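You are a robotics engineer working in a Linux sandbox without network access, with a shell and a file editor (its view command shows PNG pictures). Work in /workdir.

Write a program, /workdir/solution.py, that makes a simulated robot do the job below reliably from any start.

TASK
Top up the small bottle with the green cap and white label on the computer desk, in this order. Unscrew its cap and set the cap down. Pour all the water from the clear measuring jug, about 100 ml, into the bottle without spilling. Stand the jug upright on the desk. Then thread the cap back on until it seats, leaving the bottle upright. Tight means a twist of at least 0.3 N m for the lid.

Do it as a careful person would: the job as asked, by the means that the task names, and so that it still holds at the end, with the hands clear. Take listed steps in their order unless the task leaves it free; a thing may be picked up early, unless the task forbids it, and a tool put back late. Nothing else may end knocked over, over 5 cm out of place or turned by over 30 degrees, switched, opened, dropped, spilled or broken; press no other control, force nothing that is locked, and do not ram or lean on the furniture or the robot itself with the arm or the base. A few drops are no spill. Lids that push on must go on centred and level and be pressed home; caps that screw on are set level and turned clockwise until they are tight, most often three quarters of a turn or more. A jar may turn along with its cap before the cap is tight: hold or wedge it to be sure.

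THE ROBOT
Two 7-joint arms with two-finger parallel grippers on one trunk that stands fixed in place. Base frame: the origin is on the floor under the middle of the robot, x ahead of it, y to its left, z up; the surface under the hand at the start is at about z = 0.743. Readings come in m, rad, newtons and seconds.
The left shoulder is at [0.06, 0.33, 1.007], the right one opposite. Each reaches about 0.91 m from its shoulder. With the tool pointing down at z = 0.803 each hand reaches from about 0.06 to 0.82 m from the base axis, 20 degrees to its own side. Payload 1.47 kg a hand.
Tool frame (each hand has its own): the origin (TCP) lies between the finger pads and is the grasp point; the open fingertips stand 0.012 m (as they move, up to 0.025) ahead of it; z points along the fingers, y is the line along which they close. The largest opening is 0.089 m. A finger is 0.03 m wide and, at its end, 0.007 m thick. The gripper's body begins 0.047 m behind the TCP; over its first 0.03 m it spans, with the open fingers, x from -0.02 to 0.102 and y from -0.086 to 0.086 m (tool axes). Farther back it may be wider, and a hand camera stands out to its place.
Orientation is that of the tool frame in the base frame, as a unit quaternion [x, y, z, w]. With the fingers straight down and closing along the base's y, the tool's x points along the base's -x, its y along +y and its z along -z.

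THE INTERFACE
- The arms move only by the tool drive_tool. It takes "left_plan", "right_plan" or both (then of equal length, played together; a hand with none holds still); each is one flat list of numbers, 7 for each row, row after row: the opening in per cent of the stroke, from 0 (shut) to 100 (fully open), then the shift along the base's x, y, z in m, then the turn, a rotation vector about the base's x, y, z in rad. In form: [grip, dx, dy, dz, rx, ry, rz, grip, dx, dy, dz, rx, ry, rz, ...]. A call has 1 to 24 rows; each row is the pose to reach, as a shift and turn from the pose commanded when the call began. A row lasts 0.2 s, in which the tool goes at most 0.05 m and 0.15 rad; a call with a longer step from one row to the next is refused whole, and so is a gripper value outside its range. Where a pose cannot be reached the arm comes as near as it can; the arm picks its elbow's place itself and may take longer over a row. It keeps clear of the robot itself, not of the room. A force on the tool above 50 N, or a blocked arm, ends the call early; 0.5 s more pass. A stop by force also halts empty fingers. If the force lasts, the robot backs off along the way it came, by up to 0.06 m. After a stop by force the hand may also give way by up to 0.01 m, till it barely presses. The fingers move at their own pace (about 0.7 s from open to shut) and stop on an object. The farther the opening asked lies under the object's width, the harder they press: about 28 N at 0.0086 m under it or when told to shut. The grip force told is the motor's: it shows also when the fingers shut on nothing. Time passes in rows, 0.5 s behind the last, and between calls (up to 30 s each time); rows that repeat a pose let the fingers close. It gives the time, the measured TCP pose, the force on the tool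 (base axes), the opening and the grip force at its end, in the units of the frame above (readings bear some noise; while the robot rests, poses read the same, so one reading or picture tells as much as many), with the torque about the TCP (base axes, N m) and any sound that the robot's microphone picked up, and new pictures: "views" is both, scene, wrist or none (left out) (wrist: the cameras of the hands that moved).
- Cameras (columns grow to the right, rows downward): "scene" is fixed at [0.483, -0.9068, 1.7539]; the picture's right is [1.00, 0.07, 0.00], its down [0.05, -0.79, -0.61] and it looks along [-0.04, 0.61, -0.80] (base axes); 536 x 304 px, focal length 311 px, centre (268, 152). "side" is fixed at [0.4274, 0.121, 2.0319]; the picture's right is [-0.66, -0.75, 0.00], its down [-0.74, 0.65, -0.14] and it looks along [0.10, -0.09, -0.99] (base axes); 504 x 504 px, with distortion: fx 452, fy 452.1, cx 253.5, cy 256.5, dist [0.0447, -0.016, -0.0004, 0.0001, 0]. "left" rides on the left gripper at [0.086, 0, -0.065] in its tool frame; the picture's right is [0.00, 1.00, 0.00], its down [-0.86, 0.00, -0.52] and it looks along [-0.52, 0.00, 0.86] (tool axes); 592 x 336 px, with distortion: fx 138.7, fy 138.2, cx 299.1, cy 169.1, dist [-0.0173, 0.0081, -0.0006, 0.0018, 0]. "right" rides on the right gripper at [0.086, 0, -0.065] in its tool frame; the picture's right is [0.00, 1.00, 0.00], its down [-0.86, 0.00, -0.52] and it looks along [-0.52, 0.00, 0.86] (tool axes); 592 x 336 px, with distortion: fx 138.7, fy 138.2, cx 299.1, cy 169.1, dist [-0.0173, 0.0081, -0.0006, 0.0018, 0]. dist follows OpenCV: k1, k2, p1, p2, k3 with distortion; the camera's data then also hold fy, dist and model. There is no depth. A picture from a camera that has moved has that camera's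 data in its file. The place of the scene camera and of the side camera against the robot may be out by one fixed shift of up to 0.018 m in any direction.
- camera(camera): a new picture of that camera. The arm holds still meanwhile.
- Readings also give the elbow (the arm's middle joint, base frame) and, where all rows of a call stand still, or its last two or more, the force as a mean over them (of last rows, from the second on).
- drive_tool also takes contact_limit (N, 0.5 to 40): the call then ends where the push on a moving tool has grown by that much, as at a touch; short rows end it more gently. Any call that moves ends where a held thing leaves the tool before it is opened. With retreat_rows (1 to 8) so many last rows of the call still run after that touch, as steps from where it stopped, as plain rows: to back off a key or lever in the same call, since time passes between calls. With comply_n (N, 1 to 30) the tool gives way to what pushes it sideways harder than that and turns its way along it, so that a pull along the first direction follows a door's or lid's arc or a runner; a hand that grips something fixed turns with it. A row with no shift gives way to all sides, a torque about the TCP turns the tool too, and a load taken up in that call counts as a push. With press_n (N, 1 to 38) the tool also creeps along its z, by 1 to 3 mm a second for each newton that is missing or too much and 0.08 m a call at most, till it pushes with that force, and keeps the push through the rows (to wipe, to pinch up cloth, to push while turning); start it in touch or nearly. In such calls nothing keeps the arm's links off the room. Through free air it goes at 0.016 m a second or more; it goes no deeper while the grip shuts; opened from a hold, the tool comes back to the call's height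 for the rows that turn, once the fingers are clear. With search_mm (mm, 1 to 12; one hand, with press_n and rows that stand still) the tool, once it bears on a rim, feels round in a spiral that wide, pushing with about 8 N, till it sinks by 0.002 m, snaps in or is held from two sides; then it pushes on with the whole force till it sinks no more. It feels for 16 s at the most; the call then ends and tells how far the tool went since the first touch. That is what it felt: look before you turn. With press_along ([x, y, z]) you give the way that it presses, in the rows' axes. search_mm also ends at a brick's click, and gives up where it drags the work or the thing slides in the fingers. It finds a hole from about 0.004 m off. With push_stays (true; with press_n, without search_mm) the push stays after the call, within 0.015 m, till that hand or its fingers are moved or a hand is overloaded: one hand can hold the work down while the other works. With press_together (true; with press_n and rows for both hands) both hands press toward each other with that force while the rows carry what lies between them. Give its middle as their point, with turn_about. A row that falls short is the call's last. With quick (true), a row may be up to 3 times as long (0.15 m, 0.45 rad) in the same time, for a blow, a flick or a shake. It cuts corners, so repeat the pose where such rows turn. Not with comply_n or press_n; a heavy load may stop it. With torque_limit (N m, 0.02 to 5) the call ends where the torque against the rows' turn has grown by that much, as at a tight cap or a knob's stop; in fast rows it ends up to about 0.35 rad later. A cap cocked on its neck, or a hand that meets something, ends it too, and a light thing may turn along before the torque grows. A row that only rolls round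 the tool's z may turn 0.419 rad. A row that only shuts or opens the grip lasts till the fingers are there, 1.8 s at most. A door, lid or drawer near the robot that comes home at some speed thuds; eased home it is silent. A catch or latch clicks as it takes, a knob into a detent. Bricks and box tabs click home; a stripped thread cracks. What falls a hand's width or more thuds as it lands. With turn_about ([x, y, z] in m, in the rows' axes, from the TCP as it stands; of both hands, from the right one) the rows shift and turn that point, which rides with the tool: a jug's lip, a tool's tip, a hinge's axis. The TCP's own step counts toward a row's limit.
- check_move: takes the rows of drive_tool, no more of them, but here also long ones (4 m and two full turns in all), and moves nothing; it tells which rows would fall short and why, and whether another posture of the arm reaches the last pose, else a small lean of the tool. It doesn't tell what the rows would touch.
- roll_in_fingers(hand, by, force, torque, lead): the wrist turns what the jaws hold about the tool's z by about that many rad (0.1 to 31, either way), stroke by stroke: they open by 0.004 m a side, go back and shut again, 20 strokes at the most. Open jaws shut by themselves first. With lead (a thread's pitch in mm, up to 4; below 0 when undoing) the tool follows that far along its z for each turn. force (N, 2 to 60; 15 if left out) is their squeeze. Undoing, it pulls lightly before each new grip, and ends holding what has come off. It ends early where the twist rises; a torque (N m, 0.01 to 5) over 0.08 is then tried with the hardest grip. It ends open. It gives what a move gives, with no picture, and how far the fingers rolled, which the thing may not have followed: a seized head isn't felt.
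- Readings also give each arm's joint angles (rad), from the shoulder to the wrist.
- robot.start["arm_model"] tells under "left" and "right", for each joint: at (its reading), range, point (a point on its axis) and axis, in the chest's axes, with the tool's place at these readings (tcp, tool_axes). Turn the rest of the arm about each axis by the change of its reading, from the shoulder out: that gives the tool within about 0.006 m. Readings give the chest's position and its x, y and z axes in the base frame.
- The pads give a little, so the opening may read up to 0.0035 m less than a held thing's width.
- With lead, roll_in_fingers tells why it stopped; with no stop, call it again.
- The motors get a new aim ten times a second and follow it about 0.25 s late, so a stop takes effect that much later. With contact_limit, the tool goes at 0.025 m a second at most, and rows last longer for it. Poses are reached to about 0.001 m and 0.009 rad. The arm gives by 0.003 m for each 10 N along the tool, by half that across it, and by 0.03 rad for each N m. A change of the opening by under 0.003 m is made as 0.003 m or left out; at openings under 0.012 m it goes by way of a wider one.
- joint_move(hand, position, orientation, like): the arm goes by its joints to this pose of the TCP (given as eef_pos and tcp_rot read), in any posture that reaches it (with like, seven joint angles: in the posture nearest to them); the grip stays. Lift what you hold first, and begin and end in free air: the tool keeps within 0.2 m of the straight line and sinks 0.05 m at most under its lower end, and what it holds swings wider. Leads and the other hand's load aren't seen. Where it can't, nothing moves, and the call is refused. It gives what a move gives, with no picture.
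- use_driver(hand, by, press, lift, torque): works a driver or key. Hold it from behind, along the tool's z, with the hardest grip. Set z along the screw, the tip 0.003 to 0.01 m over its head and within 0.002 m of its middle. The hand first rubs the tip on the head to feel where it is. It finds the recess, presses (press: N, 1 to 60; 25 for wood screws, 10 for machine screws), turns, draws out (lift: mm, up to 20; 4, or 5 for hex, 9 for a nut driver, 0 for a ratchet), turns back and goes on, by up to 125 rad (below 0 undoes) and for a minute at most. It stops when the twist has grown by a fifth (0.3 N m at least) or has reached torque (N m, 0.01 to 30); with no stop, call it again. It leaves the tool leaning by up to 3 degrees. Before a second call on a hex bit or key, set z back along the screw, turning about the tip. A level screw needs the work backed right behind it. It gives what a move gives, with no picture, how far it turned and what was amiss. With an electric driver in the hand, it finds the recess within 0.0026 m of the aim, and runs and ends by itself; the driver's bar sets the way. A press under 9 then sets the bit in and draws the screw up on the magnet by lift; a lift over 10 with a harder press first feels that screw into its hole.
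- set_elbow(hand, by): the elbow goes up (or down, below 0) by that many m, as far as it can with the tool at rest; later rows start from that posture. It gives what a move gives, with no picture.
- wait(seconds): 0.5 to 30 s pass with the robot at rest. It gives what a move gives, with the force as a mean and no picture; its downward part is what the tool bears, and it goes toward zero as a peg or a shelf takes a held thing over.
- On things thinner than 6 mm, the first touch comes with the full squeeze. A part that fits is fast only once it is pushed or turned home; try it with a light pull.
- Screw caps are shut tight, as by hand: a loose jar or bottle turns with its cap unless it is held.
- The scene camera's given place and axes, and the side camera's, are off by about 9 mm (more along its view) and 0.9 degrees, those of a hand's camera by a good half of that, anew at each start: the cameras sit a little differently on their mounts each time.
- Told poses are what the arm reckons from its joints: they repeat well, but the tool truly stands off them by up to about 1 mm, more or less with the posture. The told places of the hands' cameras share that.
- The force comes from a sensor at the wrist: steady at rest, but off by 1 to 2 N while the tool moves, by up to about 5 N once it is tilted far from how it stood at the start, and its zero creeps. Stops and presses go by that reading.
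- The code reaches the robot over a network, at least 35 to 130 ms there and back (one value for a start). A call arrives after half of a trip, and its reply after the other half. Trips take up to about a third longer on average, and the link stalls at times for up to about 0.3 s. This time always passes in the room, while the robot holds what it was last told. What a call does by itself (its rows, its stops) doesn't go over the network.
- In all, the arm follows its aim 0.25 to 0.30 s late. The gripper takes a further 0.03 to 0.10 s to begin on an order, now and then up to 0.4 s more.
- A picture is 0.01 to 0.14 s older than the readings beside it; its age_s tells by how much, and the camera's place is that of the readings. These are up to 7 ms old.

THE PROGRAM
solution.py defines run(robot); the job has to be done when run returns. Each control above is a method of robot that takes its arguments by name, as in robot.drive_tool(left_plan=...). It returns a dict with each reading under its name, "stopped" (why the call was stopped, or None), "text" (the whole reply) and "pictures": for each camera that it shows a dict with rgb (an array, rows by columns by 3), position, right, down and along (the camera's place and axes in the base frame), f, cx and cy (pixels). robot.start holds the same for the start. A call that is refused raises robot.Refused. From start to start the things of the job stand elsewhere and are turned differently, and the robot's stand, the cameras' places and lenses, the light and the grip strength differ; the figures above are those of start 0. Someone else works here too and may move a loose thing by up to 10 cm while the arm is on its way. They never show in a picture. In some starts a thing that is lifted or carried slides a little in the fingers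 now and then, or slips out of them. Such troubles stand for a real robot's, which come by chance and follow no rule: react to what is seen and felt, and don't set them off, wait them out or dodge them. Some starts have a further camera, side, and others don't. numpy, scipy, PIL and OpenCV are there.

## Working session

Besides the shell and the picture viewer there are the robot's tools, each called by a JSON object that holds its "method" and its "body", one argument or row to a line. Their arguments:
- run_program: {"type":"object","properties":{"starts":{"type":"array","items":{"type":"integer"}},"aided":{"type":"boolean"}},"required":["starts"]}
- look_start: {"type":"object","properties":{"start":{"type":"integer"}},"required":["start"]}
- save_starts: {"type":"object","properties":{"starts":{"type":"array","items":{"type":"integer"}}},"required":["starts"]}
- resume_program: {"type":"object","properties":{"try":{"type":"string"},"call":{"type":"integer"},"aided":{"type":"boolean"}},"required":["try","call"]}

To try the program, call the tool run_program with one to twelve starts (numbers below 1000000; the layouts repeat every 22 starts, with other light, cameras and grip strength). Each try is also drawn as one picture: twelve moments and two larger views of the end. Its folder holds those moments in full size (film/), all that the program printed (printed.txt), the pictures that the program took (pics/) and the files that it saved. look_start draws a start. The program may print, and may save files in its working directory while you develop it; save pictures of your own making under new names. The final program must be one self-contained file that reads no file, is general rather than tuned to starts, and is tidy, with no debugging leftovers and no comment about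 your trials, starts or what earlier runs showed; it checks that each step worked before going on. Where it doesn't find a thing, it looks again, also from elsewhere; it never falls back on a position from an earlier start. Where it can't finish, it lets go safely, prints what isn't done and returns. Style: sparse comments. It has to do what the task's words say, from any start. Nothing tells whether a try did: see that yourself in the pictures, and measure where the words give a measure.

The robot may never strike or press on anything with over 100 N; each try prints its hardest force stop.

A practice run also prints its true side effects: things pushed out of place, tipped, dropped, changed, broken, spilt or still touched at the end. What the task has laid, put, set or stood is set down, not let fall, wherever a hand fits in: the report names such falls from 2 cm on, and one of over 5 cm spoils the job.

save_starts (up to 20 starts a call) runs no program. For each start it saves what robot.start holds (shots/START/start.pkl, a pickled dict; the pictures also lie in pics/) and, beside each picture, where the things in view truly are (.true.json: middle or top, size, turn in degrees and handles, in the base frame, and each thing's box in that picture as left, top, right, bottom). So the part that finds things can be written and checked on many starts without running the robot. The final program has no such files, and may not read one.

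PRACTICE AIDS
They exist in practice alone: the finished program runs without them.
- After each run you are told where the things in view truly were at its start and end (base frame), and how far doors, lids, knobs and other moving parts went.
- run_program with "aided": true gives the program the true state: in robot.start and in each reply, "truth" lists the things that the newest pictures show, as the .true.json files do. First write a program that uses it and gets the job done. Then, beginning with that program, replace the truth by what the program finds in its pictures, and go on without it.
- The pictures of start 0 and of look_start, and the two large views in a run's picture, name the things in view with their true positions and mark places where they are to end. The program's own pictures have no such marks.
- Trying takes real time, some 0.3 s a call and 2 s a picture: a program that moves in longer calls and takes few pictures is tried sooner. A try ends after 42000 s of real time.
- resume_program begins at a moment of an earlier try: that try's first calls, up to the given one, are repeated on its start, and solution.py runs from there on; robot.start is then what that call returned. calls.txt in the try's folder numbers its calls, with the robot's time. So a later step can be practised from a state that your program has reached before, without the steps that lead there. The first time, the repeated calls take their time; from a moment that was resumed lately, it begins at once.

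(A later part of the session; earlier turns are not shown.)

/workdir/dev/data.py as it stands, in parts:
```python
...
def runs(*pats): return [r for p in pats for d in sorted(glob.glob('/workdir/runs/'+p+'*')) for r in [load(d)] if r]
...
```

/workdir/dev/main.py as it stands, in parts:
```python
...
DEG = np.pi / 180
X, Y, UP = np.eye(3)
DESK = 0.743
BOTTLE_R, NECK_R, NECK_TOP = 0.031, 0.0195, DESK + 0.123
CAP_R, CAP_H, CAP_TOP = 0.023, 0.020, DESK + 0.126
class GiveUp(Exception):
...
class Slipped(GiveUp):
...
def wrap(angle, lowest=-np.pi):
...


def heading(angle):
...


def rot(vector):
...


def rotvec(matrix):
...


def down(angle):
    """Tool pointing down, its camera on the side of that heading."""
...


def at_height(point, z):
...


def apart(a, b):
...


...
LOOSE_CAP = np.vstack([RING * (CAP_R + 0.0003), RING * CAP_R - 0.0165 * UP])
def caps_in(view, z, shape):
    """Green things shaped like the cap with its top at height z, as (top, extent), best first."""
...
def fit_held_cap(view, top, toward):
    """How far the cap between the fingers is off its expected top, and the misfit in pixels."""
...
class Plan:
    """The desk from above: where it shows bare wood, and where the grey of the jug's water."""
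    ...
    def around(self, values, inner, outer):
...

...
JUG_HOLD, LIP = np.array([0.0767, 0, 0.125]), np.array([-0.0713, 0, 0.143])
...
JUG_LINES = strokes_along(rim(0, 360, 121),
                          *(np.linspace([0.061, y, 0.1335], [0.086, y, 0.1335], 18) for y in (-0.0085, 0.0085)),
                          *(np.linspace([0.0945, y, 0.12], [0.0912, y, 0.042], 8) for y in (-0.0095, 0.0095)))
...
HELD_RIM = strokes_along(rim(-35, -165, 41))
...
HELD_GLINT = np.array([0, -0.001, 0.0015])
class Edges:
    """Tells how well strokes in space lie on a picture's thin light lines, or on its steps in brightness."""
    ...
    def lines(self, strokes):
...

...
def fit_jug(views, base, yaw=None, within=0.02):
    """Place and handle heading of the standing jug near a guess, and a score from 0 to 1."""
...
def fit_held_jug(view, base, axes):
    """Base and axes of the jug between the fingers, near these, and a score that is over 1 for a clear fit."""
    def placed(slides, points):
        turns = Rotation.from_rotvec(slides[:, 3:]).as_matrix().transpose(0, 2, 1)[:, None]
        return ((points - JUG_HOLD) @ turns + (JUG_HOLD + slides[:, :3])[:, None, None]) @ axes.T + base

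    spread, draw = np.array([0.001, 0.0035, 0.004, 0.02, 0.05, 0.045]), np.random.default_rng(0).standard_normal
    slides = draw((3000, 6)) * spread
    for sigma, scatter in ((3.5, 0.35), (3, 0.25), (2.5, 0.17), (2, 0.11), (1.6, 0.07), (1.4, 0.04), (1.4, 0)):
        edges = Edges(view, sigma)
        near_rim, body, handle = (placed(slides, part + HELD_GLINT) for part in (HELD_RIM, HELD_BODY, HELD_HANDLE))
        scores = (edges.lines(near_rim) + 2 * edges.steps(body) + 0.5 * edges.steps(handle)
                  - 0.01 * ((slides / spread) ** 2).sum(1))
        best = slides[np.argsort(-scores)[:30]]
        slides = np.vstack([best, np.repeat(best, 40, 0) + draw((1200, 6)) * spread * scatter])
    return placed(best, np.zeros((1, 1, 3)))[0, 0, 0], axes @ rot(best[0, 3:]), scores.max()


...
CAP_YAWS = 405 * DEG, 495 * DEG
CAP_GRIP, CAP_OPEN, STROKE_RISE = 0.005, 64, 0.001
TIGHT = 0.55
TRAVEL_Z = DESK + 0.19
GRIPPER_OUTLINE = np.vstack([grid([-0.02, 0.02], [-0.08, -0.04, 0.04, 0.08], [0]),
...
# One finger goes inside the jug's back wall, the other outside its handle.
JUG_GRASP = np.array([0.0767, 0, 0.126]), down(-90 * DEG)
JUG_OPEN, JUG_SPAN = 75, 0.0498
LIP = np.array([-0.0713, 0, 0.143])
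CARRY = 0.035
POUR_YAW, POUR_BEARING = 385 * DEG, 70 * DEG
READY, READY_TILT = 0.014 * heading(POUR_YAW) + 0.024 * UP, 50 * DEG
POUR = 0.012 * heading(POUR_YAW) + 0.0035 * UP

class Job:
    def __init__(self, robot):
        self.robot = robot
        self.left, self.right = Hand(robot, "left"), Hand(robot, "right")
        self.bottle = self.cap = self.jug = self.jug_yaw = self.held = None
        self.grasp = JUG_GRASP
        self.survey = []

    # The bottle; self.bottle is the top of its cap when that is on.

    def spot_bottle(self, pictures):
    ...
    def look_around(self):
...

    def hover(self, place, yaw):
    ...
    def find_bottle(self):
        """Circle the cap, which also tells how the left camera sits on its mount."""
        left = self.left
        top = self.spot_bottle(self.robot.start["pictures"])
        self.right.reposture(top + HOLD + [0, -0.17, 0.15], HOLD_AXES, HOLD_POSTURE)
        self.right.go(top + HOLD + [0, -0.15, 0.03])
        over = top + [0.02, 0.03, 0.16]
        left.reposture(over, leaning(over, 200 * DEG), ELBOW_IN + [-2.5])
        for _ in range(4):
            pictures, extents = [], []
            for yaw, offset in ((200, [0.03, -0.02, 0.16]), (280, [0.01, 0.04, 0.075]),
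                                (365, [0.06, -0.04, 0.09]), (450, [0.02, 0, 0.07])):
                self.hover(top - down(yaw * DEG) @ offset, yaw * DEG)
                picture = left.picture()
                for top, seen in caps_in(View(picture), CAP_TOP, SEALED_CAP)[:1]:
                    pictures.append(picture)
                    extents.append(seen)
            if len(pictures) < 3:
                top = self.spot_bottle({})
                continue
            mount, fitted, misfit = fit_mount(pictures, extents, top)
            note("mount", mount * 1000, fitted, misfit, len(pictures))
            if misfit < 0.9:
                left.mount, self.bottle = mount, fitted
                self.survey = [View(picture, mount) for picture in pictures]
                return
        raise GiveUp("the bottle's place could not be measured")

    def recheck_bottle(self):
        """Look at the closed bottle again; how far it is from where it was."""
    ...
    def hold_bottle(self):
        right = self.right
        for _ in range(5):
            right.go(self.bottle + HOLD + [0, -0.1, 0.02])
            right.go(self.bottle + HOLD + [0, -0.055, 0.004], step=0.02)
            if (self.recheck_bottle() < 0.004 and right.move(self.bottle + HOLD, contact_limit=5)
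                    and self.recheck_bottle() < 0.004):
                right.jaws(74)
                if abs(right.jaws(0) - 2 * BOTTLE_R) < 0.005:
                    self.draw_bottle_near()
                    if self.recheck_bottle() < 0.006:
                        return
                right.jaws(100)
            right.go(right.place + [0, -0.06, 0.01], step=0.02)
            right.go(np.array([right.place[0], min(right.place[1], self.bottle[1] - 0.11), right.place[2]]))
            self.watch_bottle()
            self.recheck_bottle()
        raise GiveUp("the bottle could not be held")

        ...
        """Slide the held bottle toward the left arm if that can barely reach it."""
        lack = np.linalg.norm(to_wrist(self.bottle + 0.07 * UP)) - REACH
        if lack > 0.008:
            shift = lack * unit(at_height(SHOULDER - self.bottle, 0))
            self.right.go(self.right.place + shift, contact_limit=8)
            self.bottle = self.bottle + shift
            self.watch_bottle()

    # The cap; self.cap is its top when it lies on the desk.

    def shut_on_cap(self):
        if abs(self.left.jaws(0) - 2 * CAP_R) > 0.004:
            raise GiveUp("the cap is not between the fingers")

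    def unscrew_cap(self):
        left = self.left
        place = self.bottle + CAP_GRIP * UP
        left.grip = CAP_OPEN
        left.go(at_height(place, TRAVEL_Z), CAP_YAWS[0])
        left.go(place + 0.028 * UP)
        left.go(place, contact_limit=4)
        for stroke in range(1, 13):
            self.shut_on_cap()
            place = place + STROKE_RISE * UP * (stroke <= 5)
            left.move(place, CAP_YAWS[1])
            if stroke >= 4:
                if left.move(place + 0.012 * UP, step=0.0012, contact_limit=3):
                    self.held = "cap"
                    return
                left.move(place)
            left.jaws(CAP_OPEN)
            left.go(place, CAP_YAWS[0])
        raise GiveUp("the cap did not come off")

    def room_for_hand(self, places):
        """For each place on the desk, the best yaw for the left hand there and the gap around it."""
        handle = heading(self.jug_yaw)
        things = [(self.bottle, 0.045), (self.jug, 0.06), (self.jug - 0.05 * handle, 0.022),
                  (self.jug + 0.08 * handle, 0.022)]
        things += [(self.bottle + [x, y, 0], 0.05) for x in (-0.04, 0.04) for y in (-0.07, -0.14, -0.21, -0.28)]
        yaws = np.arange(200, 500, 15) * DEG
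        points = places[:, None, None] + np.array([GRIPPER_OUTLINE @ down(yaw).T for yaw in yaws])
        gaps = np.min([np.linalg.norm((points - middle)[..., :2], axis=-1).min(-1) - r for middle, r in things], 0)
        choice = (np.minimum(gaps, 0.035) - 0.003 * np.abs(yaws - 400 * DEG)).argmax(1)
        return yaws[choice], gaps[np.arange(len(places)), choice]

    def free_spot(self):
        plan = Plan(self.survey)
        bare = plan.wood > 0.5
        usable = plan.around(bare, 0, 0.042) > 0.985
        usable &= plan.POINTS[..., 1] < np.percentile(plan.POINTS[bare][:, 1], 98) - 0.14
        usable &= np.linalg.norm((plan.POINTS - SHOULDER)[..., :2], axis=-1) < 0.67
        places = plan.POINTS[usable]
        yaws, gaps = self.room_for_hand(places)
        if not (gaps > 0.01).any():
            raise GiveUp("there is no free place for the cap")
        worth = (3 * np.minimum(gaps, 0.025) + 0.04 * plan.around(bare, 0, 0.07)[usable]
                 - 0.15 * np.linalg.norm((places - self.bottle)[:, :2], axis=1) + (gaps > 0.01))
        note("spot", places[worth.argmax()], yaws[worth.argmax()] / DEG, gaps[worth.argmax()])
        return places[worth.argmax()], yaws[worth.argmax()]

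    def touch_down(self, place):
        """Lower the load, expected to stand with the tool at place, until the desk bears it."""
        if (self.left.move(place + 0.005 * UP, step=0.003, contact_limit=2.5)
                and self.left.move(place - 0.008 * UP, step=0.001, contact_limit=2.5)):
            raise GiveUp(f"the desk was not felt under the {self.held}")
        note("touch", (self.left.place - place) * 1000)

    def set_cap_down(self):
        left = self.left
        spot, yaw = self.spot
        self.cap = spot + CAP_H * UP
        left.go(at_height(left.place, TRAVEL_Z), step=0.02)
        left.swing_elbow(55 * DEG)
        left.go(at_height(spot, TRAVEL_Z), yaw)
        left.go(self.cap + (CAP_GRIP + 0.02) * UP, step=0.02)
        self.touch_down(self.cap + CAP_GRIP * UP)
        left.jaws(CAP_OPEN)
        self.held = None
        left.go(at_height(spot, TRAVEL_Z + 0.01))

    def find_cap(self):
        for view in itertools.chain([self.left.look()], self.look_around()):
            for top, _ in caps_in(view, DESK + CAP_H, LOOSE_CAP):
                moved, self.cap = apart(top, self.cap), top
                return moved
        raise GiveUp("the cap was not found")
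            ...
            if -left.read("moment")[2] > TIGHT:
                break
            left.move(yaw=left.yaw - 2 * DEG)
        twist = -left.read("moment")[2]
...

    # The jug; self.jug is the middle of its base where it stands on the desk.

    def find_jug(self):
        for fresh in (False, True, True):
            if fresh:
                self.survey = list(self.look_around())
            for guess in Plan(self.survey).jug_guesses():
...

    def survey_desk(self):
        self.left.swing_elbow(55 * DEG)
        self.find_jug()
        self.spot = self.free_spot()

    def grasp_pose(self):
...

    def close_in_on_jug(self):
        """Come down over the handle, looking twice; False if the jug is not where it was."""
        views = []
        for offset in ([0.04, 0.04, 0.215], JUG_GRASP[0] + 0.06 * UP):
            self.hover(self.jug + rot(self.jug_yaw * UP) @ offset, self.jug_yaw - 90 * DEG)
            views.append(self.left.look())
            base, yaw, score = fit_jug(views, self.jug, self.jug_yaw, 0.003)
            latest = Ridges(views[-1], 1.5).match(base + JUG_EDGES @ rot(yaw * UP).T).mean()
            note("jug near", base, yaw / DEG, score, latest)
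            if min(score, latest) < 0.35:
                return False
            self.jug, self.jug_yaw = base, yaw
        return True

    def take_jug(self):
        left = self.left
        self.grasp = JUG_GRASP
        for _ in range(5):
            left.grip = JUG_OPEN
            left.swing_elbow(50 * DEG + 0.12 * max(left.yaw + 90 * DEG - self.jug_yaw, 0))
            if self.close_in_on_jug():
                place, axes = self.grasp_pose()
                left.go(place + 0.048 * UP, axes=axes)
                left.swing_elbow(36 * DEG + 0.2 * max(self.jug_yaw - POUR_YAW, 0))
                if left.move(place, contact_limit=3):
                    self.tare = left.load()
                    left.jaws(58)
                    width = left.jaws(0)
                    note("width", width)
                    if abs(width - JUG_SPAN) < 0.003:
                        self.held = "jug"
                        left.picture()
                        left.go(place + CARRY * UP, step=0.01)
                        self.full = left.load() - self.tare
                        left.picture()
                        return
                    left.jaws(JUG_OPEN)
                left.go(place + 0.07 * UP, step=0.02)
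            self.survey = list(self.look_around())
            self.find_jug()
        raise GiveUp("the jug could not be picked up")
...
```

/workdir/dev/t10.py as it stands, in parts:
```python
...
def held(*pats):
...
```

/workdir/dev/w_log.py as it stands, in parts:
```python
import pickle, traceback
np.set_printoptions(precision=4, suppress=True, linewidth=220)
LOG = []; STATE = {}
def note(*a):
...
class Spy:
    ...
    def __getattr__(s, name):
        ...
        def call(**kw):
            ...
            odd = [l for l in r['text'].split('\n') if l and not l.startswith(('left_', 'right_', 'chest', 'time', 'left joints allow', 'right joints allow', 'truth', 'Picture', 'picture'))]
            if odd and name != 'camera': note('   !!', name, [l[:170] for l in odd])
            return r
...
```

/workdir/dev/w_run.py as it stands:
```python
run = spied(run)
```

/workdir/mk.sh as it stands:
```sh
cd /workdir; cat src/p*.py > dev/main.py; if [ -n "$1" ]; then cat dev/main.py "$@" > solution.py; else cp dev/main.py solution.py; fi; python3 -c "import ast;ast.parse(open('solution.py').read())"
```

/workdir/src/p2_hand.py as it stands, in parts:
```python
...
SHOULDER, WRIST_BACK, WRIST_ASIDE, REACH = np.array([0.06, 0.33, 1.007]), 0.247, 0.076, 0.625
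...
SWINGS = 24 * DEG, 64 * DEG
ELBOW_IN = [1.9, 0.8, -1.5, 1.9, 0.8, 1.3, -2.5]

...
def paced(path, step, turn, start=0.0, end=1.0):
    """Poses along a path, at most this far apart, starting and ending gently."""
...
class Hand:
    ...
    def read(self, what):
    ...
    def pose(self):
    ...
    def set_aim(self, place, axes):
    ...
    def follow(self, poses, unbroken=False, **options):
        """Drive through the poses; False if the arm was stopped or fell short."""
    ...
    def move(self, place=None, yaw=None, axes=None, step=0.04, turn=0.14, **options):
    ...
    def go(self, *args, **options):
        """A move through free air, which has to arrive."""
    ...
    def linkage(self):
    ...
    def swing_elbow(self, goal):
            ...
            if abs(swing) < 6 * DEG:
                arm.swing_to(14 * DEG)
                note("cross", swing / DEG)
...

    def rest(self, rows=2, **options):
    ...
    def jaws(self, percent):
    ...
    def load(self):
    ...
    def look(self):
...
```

```bash
cd /workdir && sed -i 's/arm.swing_to(14 \* DEG)/arm.swing_to(12 * DEG)/' src/p2_hand.py && sed -i 's/ and a score that is over 1 for a clear fit/ and a score that is about 2 for a clear fit/' src/p4_jug.py && python3 - <<'E'
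s=open('src/p6_job.py').read()
def between(a,b,new):
    global s
    i=s.index(a);j=s.index(b,i) if b else len(s)
    s=s[:i]+new+s[j:]
s=s.replace("TIGHT = 0.55\n","SNUG, TIGHT = 0.45, 0.7\n")
between("JUG_GRASP = ","CARRY = ","JUG_GRASP = JUG_HOLD, down(-90 * DEG)\nJUG_OPEN, JUG_SPAN = 75, 0.0498\n")
between("READY, READY_TILT","\n\nclass Job",'''ABOVE_MOUTH, AT_MOUTH = 0.014 * heading(POUR_YAW) + 0.024 * UP, 0.012 * heading(POUR_YAW) + 0.0035 * UP
LIFTED, BESIDE, ABOVE, READY, POURING, EMPTIED = range(6)
TILTS = np.array([0, 15, 50, 57, 91, 118]) * DEG
''')
s=s.replace("ELBOW_IN + [-2.5]","ELBOW_IN")
s=s.replace("self.bottle = self.cap = self.jug = self.jug_yaw = self.held = None","self.bottle = self.cap = self.spot = self.jug = self.jug_yaw = self.held = None\n        self.full_weight = self.tare = 0.0")
between("    # The cap; self.cap","    def room_for_hand",'''    # The cap; self.cap is the middle of its top where it was last seen or put.

    def shut_on_cap(self):
        return abs(self.left.jaws(0) - 2 * CAP_R) < 0.003

    def unscrew_cap(self):
        left = self.left
        self.cap, place = self.bottle, self.bottle + CAP_GRIP * UP
        left.grip = CAP_OPEN
        left.go(at_height(place, TRAVEL_Z), CAP_YAWS[0])
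        left.go(place + 0.028 * UP)
        left.go(place, contact_limit=4)
        for stroke in range(1, 13):
            if not self.shut_on_cap():
                raise Slipped("the cap is not between the fingers")
            place = place + STROKE_RISE * UP * (stroke <= 5)
            left.move(place, CAP_YAWS[1])
            if stroke >= 4:
                if left.move(place + 0.012 * UP, step=0.0012, contact_limit=3):
                    self.held = "cap"
                    left.go(at_height(place, TRAVEL_Z), step=0.02)
                    return
                left.move(place)
            left.jaws(CAP_OPEN)
            left.go(place, CAP_YAWS[0])
        raise GiveUp("the cap did not come off")

''')
between("    def free_spot","    # The jug; self.jug",'''    def free_spot(self):
        """Bare desk, away from the wall and the monitor, to which the cap need not pass over the jug."""
        plan = Plan(self.survey)
        bare = plan.wood > 0.5
        usable = plan.around(bare, 0, 0.042) > 0.985
        usable &= plan.POINTS[..., 0] < np.percentile(plan.POINTS[bare][:, 0], 2) + 0.3
        usable &= plan.POINTS[..., 1] < np.percentile(plan.POINTS[bare][:, 1], 98) - 0.14
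        usable &= np.linalg.norm((plan.POINTS - SHOULDER)[..., :2], axis=-1) < 0.67
        places = plan.POINTS[usable]
        yaws, gaps = self.room_for_hand(places)
        if not (gaps > 0.008).any():
            raise GiveUp("there is no free place for the cap")
        passing = np.linalg.norm((np.linspace(self.bottle, places, 12) - self.jug)[..., :2], axis=-1).min(0)
        worth = (3 * np.minimum(gaps, 0.025) + 0.04 * plan.around(bare, 0, 0.07)[usable] + np.minimum(passing, 0.085)
                 - 0.15 * np.linalg.norm((places - self.bottle)[:, :2], axis=1) + (gaps > 0.008))
        note("spot", places[worth.argmax()], yaws[worth.argmax()] / DEG, gaps[worth.argmax()])
        return places[worth.argmax()], yaws[worth.argmax()]

    def rise(self):
        self.left.go(at_height(self.left.place, max(self.left.place[2], TRAVEL_Z)), step=0.02)

    def touch_down(self, place):
        """Lower the load; whether something bears it with the tool about at place."""
        left = self.left
        for limit in (2.5, 4):
            if (left.move(place + 0.005 * UP, step=0.005, contact_limit=limit)
                    and left.move(place - 0.01 * UP, step=0.001, contact_limit=limit)):
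                return False
            note("touch", (left.place - place) * 1000)
            if left.place[2] < place[2] + 0.006:
                return True
            left.move(left.place + 0.006 * UP)
        return False

    def take_cap(self):
        """Get the cap into the hand, from the desk or from the bottle."""
        left = self.left
        for _ in range(6):
            if self.held == "cap":
                return
            if apart(self.cap, self.bottle) < BOTTLE_R:
                self.unscrew_cap()
                continue
            yaw = self.room_for_hand(self.cap[None])[0][0]
            left.grip = CAP_OPEN + 6
            self.rise()
            self.hover(at_height(self.cap, TRAVEL_Z), yaw)
            if self.find_cap() > 0.008 or not left.move(self.cap + 0.04 * UP, yaw, contact_limit=4):
                continue
            if self.find_cap() > 0.004 or not left.move(self.cap + CAP_GRIP * UP, contact_limit=4):
                continue
            if self.shut_on_cap():
                self.held = "cap"
                self.rise()
            else:
                left.jaws(CAP_OPEN + 6)
        if self.held != "cap":
            raise GiveUp("the cap could not be picked up")

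    def find_cap(self):
        """Look for the cap on the desk and on the bottle; how far it is from where it was."""
        for view in itertools.chain([self.left.look()], self.look_around()):
            tops = [top for top, _ in caps_in(view, CAP_TOP + 0.004, LOOSE_CAP) if apart(top, self.bottle) < 0.015]
            tops += [top for top, _ in caps_in(view, DESK + CAP_H, LOOSE_CAP)]
            if tops:
                moved, self.cap = apart(tops[0], self.cap), tops[0]
                note("cap", self.cap, moved)
                return moved
        raise GiveUp("the cap was not found")

    def set_cap_down(self):
        left = self.left
        self.take_cap()
        for _ in range(3):
            spot, yaw = self.spot
            left.go(at_height(spot, TRAVEL_Z), yaw)
            if self.touch_down(spot + (CAP_H + CAP_GRIP) * UP):
                left.jaws(CAP_OPEN)
                self.cap, self.held = spot + CAP_H * UP, None
                self.rise()
                return
            self.survey = list(self.look_around())
            self.survey_desk()
        raise GiveUp("the desk was not felt under the cap")

    def seat_cap(self):
        """Set the held cap on the neck; whether it sank as far as the thread."""
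        left = self.left
        seat = self.bottle + (CAP_GRIP + 0.003) * UP
        left.go(at_height(seat, TRAVEL_Z), CAP_YAWS[1])
        offset, misfit = fit_held_cap(left.look(), left.pose()[0] - CAP_GRIP * UP, heading(left.yaw))
        note("held cap", offset * 1000, misfit)
        if misfit < 1.5:
            seat = seat - offset
        left.go(seat + 0.028 * UP)
        left.move(seat - 0.008 * UP, step=0.0016, contact_limit=2.5)
        note("seat", (left.place - seat) * 1000)
        if left.place[2] > seat[2] + 0.006:
            left.rest(3, press_n=5, search_mm=5)
            left.set_aim(left.pose()[0] - 0.0015 * UP, left.axes)
            note("searched", (left.pose()[0] - seat) * 1000)
        return left.place[2] < seat[2] + 0.006

    def turn_cap_home(self):
        """Turn the cap clockwise until it resists; how far it went."""
        left = self.left
        for stroke in range(10):
            free = left.move(yaw=CAP_YAWS[0], turn=0.1, press_n=4, torque_limit=SNUG)
            note("screw", (CAP_YAWS[1] - left.yaw) / DEG, left.read("moment"), left.read("contact_force"), (left.pose()[0] - self.bottle) * 1000)
            if not free:
                return stroke * np.ptp(CAP_YAWS) + CAP_YAWS[1] - left.yaw
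            left.jaws(CAP_OPEN)
            left.go(self.bottle + (CAP_GRIP + 0.002) * UP, CAP_YAWS[1])
            if not self.shut_on_cap():
                raise Slipped("the cap is not on the neck")
        return 0.0

    def tighten_cap(self):
        """Twist on by small steps and let go; the twist that the cap bore."""
        left = self.left
        for _ in range(12):
            left.follow([(left.place, down(left.yaw - 1.5 * DEG))] * 3)
            twist = left.read("moment")[2]
            note("twist", twist)
            if twist > TIGHT:
                break
        left.jaws(CAP_OPEN)
        return twist - left.read("moment")[2]

    def screw_cap_on(self):
        for _ in range(4):
            self.take_cap()
            if self.seat_cap():
                self.cap, self.held = self.bottle, None
                if self.turn_cap_home() > 150 * DEG and self.tighten_cap() > SNUG:
                    self.rise()
                    return
                self.left.jaws(CAP_OPEN)
            self.rise()
        raise GiveUp("the cap did not get tight")

''')
s=s.replace("        self.left.swing_elbow(55 * DEG)\n        self.find_jug()","        self.find_jug()")
between("    def close_in_on_jug",None,'''    def close_in_on_jug(self):
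        """Bring the open fingers down over the handle, looking on the way; False if the jug is not there."""
        left, views = self.left, []
        for offset in ([0.04, 0.04, 0.215], JUG_HOLD + 0.06 * UP):
            self.hover(self.jug + rot(self.jug_yaw * UP) @ offset, self.jug_yaw - 90 * DEG)
            views.append(left.look())
            base, yaw, score = fit_jug(views, self.jug, self.jug_yaw, 0.003)
            latest = Edges(views[-1], 1.5).lines(base + JUG_LINES @ rot(yaw * UP).T)
            note("jug near", base, yaw / DEG, score, latest)
            if score < 0.38 or latest < 0.25:
                return False
            self.jug, self.jug_yaw = base, yaw
        place, axes = self.grasp_pose()
        left.go(place + 0.048 * UP, axes=axes)
        if not left.move(place, contact_limit=3):
            return False
        there = Edges(left.look(), 3).lines(self.jug + (HELD_RIM + HELD_GLINT) @ rot(self.jug_yaw * UP).T)
        note("there", there)
        return there > 0.2

    def take_jug(self):
        left = self.left
        self.grasp = JUG_GRASP
        for _ in range(5):
            left.grip = JUG_OPEN
            if self.close_in_on_jug():
                self.tare = left.load()
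                left.jaws(58)
                if abs(left.jaws(0) - JUG_SPAN) < 0.003:
                    self.held = "jug"
                    left.go(self.jug_way(LIFTED)[0], step=0.01)
                    self.full_weight = max(left.load() - self.tare, self.full_weight)
                    return
                left.jaws(JUG_OPEN)
            self.rise()
            self.find_jug(afresh=True)
        raise GiveUp("the jug could not be picked up")

    def jug_way(self, stage):
        """The tool's pose at or between the stages from LIFTED, round the bottle, to EMPTIED."""
        t, mouth = min(stage, BESIDE), at_height(self.bottle, NECK_TOP)
        bearing = wrap(np.arctan2(*(self.jug - self.bottle)[1::-1]), -90 * DEG)
        far = apart(self.jug, self.bottle)
        radius = np.interp(t, [0, 0.15, 1], [far, max(far, 0.16), 0.15])
        base = at_height(self.bottle, DESK + CARRY) + radius * heading(bearing + (POUR_BEARING - bearing) * t)
        upright = rot(np.interp(t, [0.1, 1], [self.jug_yaw, POUR_YAW]) * UP)
        lip = base + upright @ LIP
        nearer, lower = np.clip([stage - BESIDE, stage - ABOVE], 0, 1)
        lip += (mouth + ABOVE_MOUTH - lip) * [nearer, nearer, nearer ** 2] + (AT_MOUTH - ABOVE_MOUTH) * lower
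        jug = upright @ rot(-t * np.interp(stage, range(len(TILTS)), TILTS) * Y)
        return lip + jug @ (self.grasp[0] - LIP), jug @ self.grasp[1]

    def jug_has_slid(self):
        """Look at the held jug and take note of how it now sits in the fingers."""
        place, axes = self.left.pose()
        jug = axes @ self.grasp[1].T
        base = place - jug @ self.grasp[0]
        new_base, new_jug, score = fit_held_jug(self.left.look(), base, jug)
        note("held jug", (new_base - base + (new_jug - jug) @ LIP) @ jug * 1000, rotvec(jug.T @ new_jug) / DEG, score, self.left.read("width"))
        if score < 1.2 or np.linalg.norm(new_base - base + (new_jug - jug) @ LIP) < 0.0035:
            return False
        self.grasp = new_jug.T @ (place - new_base), new_jug.T @ axes
        return True

    def make_up_for_slides(self, stage):
        for _ in range(3):
            if not self.jug_has_slid():
                return
            place, axes = self.jug_way(stage)
            self.left.go(place, axes=axes, step=0.005, turn=0.025)

    def carry(self, poses, **options):
        if not self.left.follow(poses, **options):
            raise GiveUp("the jug could not be moved as planned")
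        note("carry", self.left.linkage().swing / DEG, (self.left.pose()[0] - self.left.place) * 1000, self.left.read("contact_force"))

    def pour(self):
        self.take_jug()
        for stage, step, turn in ((BESIDE, 0.025, 0.12), (ABOVE, 0.02, 0.07), (READY, 0.006, 0.03)):
            self.carry(paced(self.jug_way, step, turn, stage - 1, stage), unbroken=stage == READY)
            if stage == ABOVE:
                self.left.swing_elbow(SWINGS[0])
            self.make_up_for_slides(stage)
        # A brisk, unbroken tilt keeps the stream together.
        stages = np.r_[np.linspace(READY, POURING, 25)[1:], np.linspace(POURING, EMPTIED, 11)[1:], [EMPTIED] * 12]
        self.carry([self.jug_way(stage) for stage in stages], unbroken=True)

    def carry_jug_back(self):
        left = self.left
        stages = np.linspace(LIFTED, EMPTIED, 201)
        stage = stages[np.argmin([np.linalg.norm(place - left.place) + 0.1 * np.linalg.norm(axes - left.axes)
                                  for place, axes in map(self.jug_way, stages)])]
        for goal in (POURING, (POURING + READY) / 2, ABOVE, BESIDE, LIFTED):
            if goal < stage:
                self.carry(paced(self.jug_way, 0.025, 0.12, stage, goal))
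                stage = goal

    def stand_jug(self):
        left = self.left
        if self.held != "jug":
            self.take_jug()
        self.carry_jug_back()
        for _ in range(4):
            self.make_up_for_slides(LIFTED)
            weight = left.load() - self.tare
            note("weights", self.full_weight, weight)
            if self.touch_down(self.grasp_pose()[0]):
                left.jaws(62)
                left.jaws(JUG_OPEN)
                self.held = None
                self.rise()
                return weight
            left.go(self.jug_way(LIFTED)[0], step=0.01)
        raise GiveUp("the desk was not felt under the jug")

    def put_jug_back(self):
        weight = self.stand_jug()
        self.hover(self.jug + rot(self.jug_yaw * UP) @ [0.04, 0.04, 0.215], self.left.yaw)
        base, yaw, score = fit_jug([self.left.look()], self.jug, self.jug_yaw, 0.012)
        note("stood", (base - self.jug) * 1000, score)
        if score < 0.38:
            self.find_jug(afresh=True)
        if weight > self.full_weight - 0.2:
            raise GiveUp("the jug is no lighter than before")

    # Mishaps and the end.

    def after_slip(self):
        lost, self.held = self.held, None
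        self.left.jaws(JUG_OPEN if lost == "jug" else CAP_OPEN)
        self.rise()
        if lost == "jug":
            self.find_jug(afresh=True)
        else:
            self.find_cap()

    def attempt(self, step):
        for _ in range(3):
            try:
                return step()
            except Slipped:
                note("SLIP", self.held)
                self.after_slip()
        raise GiveUp("things keep slipping out of the hand")

    def free_left_hand(self):
        if self.held == "jug":
            self.stand_jug()
        if self.held == "cap":
            self.rise()
            self.set_cap_down()
        self.left.jaws(max(self.left.grip, CAP_OPEN))
        self.rise()
        self.hover(at_height(self.left.place, max(self.left.place[2], TRAVEL_Z + 0.05)), self.left.yaw)

    def free_right_hand(self):
        right = self.right
        if right.grip < 100:
            right.jaws(74)
            right.jaws(100)
            right.go(right.place + [0, -0.08, 0.005], step=0.015)
            right.go(right.place + [0, -0.06, 0.03])


def run(robot):
    job = Job(robot)
    steps = [(job.find_bottle, "find the bottle"), (job.hold_bottle, "hold the bottle"),
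             (job.survey_desk, "find the jug"), (job.take_cap, "unscrew the cap"),
             (job.set_cap_down, "set the cap down"), (job.pour, "pour the water"),
             (job.put_jug_back, "stand the emptied jug on the desk"), (job.screw_cap_on, "screw the cap on")]
    for done, (step, _) in enumerate(steps):
        note("STEP", _)
        try:
            job.attempt(step)
        except (GiveUp, robot.Refused) as trouble:
            print(f"Stopped: {trouble}. Not done: {', '.join(name for _, name in steps[done:])}.")
            break
    for step in (job.free_left_hand, job.free_right_hand):
        try:
            step()
        except (GiveUp, robot.Refused) as trouble:
            print(f"A hand is not clear: {trouble}.")

''')
s=s.replace('''    def find_jug(self):
        for fresh in (False, True, True):
            if fresh:
''','''    def find_jug(self, afresh=False):
        for look_again in (afresh, True, True):
            if look_again:
''')
s=s.replace('''                    if self.recheck_bottle() < 0.006:
                        return''','''                    if self.recheck_bottle() < 0.006:
                        self.cap = self.bottle
                        return''')
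s=s.replace("        self.cap, place = self.bottle, self.bottle + CAP_GRIP * UP\n","        place = self.bottle + CAP_GRIP * UP\n")
open('src/p6_job.py','w').write(s)
w=open('dev/w_log.py').read()
w=w.replace("if odd and name != 'camera': note('   !!', name, [l[:170] for l in odd])","odd = [l for l in odd if not any(k in l for k in ('changed by as much', 'torque grew', 'sank and bears', 'since the first touch'))]\n            if odd and name != 'camera': note('   !!', name, [l[:170] for l in odd])")
w=w.replace("precision=4","precision=3")
open('dev/w_log.py','w').write(w)
E
sh mk.sh dev/w_log.py dev/w_run.py; python3 -m pyflakes dev/main.py 2>&1 | grep -v "'note'"; cd dev; python3 - <<'E'
from t10 import *
print([round(float(Edges(h['view'],3).lines(h['p']-J@[.0767,0,.126]+(HELD_RIM+HELD_GLINT)@J.T)),2) for h in held('018') for J in [h['R']@down(-90*DEG).T] if h['T']['tilt']==0])
for r in runs('018'):
    V=[v['view'] for v in r['V'] if v['tag']=='finding the jug'];print(fit_jug(V,at_height([t for t in r['log'][0]['reply']['truth'] if t['name']=='measuring jug'][0]['centre'],DESK))[2].round(2),end=' ')
E
cat t8.py
```

```text
python3.13: No module named pyflakes
[0.44, 0.47, 0.73, -0.06, 0.35, 0.33, 0.5, 0.5, 0.59, 0.56, 0.78, 0.7, 0.47, 0.51]
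0.75 0.79 0.74 0.81 0.68 0.84 import main
from data import *
main.note=lambda *a:None
import time
class R0: pass
ims=[]
for r in runs('016','017'):
    rb=R0();rb.start=r['log'][0]['reply'];J=Job(rb);J.survey=views(r,'cal','top');J.jug,J.jug_yaw=r['j'],r['y'];J.bottle=at_height(r['V'][-1]['T']['lid']['centre'],CAP_TOP)
    t=time.time();p,y=J.free_spot();print(r['name'],(p-J.bottle)*1000,y/DEG,J.room_for_hand(p[None])[1]*1000,round(time.time()-t,1))
    im=cv2.resize(cv2.cvtColor((Plan(J.survey).wood*160).astype(np.uint8),8),None,fx=2,fy=2)
    px=lambda q:(int((q[1]+.4)*500),int((q[0]-.2)*500))
    cv2.circle(im,px(p),11,(0,255,0),1);cv2.circle(im,px(J.bottle),15,(0,255,255),1)
    for q in GRIPPER_OUTLINE@down(y).T+p: cv2.circle(im,px(q),2,(0,0,255),-1)
    for q in (JUG_EDGES[:,0]@rot(r['y']*UP).T+r['j']): cv2.circle(im,px(q),0,(255,255,0),-1)
    ims.append(im[40:300,80:400])
sheet(ims,'../view/a.png',4,1)
```

```bash
cd /workdir/dev; sed -i 's/JUG_EDGES/JUG_LINES/' t8.py t10.py t6.py; python3 - <<'E'
from t10 import *
H=[h for h in held('018') if h['T']['tilt']==0]
for sg in (1.5,2):
  for d in ([0,0,0],[.015,0,0],[0,.015,0],[-.02,.02,0],[0,-.03,0]):
    print(sg,d,[round(float(max(Edges(h['view'],sg).lines(h['p']-J@[.0767,0,.126]+(HELD_RIM+HELD_GLINT+d+z*UP)@J.T) for z in np.arange(-3,4)*.0007)),2) for h in H for J in [h['R']@down(-90*DEG).T]])
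E
python3 t8.py
```

```text
1.5 [0, 0, 0] [0.73, 0.75, 0.85, 0.32, 0.45, 0.71, 0.38, 0.39, 0.47, 0.43, 0.71, 0.93, 0.51, 0.55]
1.5 [0.015, 0, 0] [0.2, 0.09, -0.0, 0.15, 0.17, 0.08, 0.09, 0.05, 0.29, 0.12, -0.07, -0.02, 0.22, 0.2]
1.5 [0, 0.015, 0] [0.1, 0.09, 0.01, 0.07, 0.18, 0.21, 0.12, 0.1, 0.07, 0.04, 0.02, 0.14, 0.14, 0.17]
1.5 [-0.02, 0.02, 0] [0.21, 0.16, 0.31, 0.11, 0.25, 0.26, 0.02, 0.07, 0.03, 0.21, 0.14, 0.02, 0.04, 0.02]
1.5 [0, -0.03, 0] [0.07, 0.05, 0.02, 0.06, 0.08, 0.07, 0.11, 0.14, 0.06, 0.05, 0.1, 0.06, 0.03, 0.0]
2 [0, 0, 0] [0.77, 0.79, 0.86, 0.28, 0.42, 0.59, 0.51, 0.48, 0.52, 0.47, 0.71, 0.88, 0.54, 0.54]
2 [0.015, 0, 0] [0.22, 0.09, -0.01, 0.17, 0.11, 0.04, 0.08, 0.01, 0.28, 0.06, -0.15, -0.06, 0.21, 0.18]
2 [0, 0.015, 0] [0.09, 0.1, 0.0, 0.06, 0.21, 0.21, 0.14, 0.13, 0.05, 0.01, 0.02, 0.11, 0.11, 0.09]
2 [-0.02, 0.02, 0] [0.24, 0.18, 0.34, 0.15, 0.27, 0.27, 0.03, 0.08, 0.04, 0.25, 0.1, -0.0, 0.05, 0.03]
2 [0, -0.03, 0] [0.03, 0.06, 0.03, 0.08, 0.1, 0.1, 0.14, 0.15, 0.07, 0.02, 0.08, 0.07, 0.03, 0.0]
016_start15 [  -6.  125. -126.] 410.0 [27.1] 0.3
016_start21 [ 115.   42. -126.] 380.0 [25.9] 0.2
017_start0 [ 149.    1. -126.] 395.0 [27.1] 0.2
017_start1 [  66.  107. -126.] 380.0 [24.9] 0.2
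017_start12 [ 123.   63. -126.] 335.0 [13.7] 0.2
017_start14 [ 142.   10. -126.] 395.0 [25.9] 0.2
017_start17 [ -85.   73. -126.] 455.0 [15.2] 0.2
017_start18 [  63.  113. -126.] 290.0 [22.1] 0.2
017_start19 [  70.  196. -126.] 425.0 [25.7] 0.1
017_start2 [ 115.   29. -126.] 365.0 [14.5] 0.2
017_start37 [  -6.  125. -126.] 410.0 [27.1] 0.3
017_start7 [  87.   64. -126.] 350.0 [9.6] 0.1
```

```bash
cd /workdir && python3 - <<'E'
s=open('src/p6_job.py').read()
s=s.replace("[:, 0], 2) + 0.3\n","[:, 0], 2) + 0.32\n")
s=s.replace("def close_in_on_jug(self):","def close_in_on_jug(self, wary):")
s=s.replace('''        there = Edges(left.look(), 3).lines(self.jug + (HELD_RIM + HELD_GLINT) @ rot(self.jug_yaw * UP).T)
        note("there", there)
        return there > 0.2
''','''        rims = [self.jug + (HELD_RIM + HELD_GLINT + 0.0007 * k * UP) @ rot(self.jug_yaw * UP).T for k in range(-3, 4)]
        there = Edges(left.look(), 1.5).lines(np.array(rims)).max()
        note("there", there)
        return there > 0.3 or not wary
''')
s=s.replace('''        for _ in range(5):
            left.grip = JUG_OPEN
            if self.close_in_on_jug():''','''        for attempt in range(5):
            left.grip = JUG_OPEN
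            if self.close_in_on_jug(wary=attempt == 0):''')
open('src/p6_job.py','w').write(s)
E
sh mk.sh dev/w_log.py dev/w_run.py
```

```text
(no output)
```

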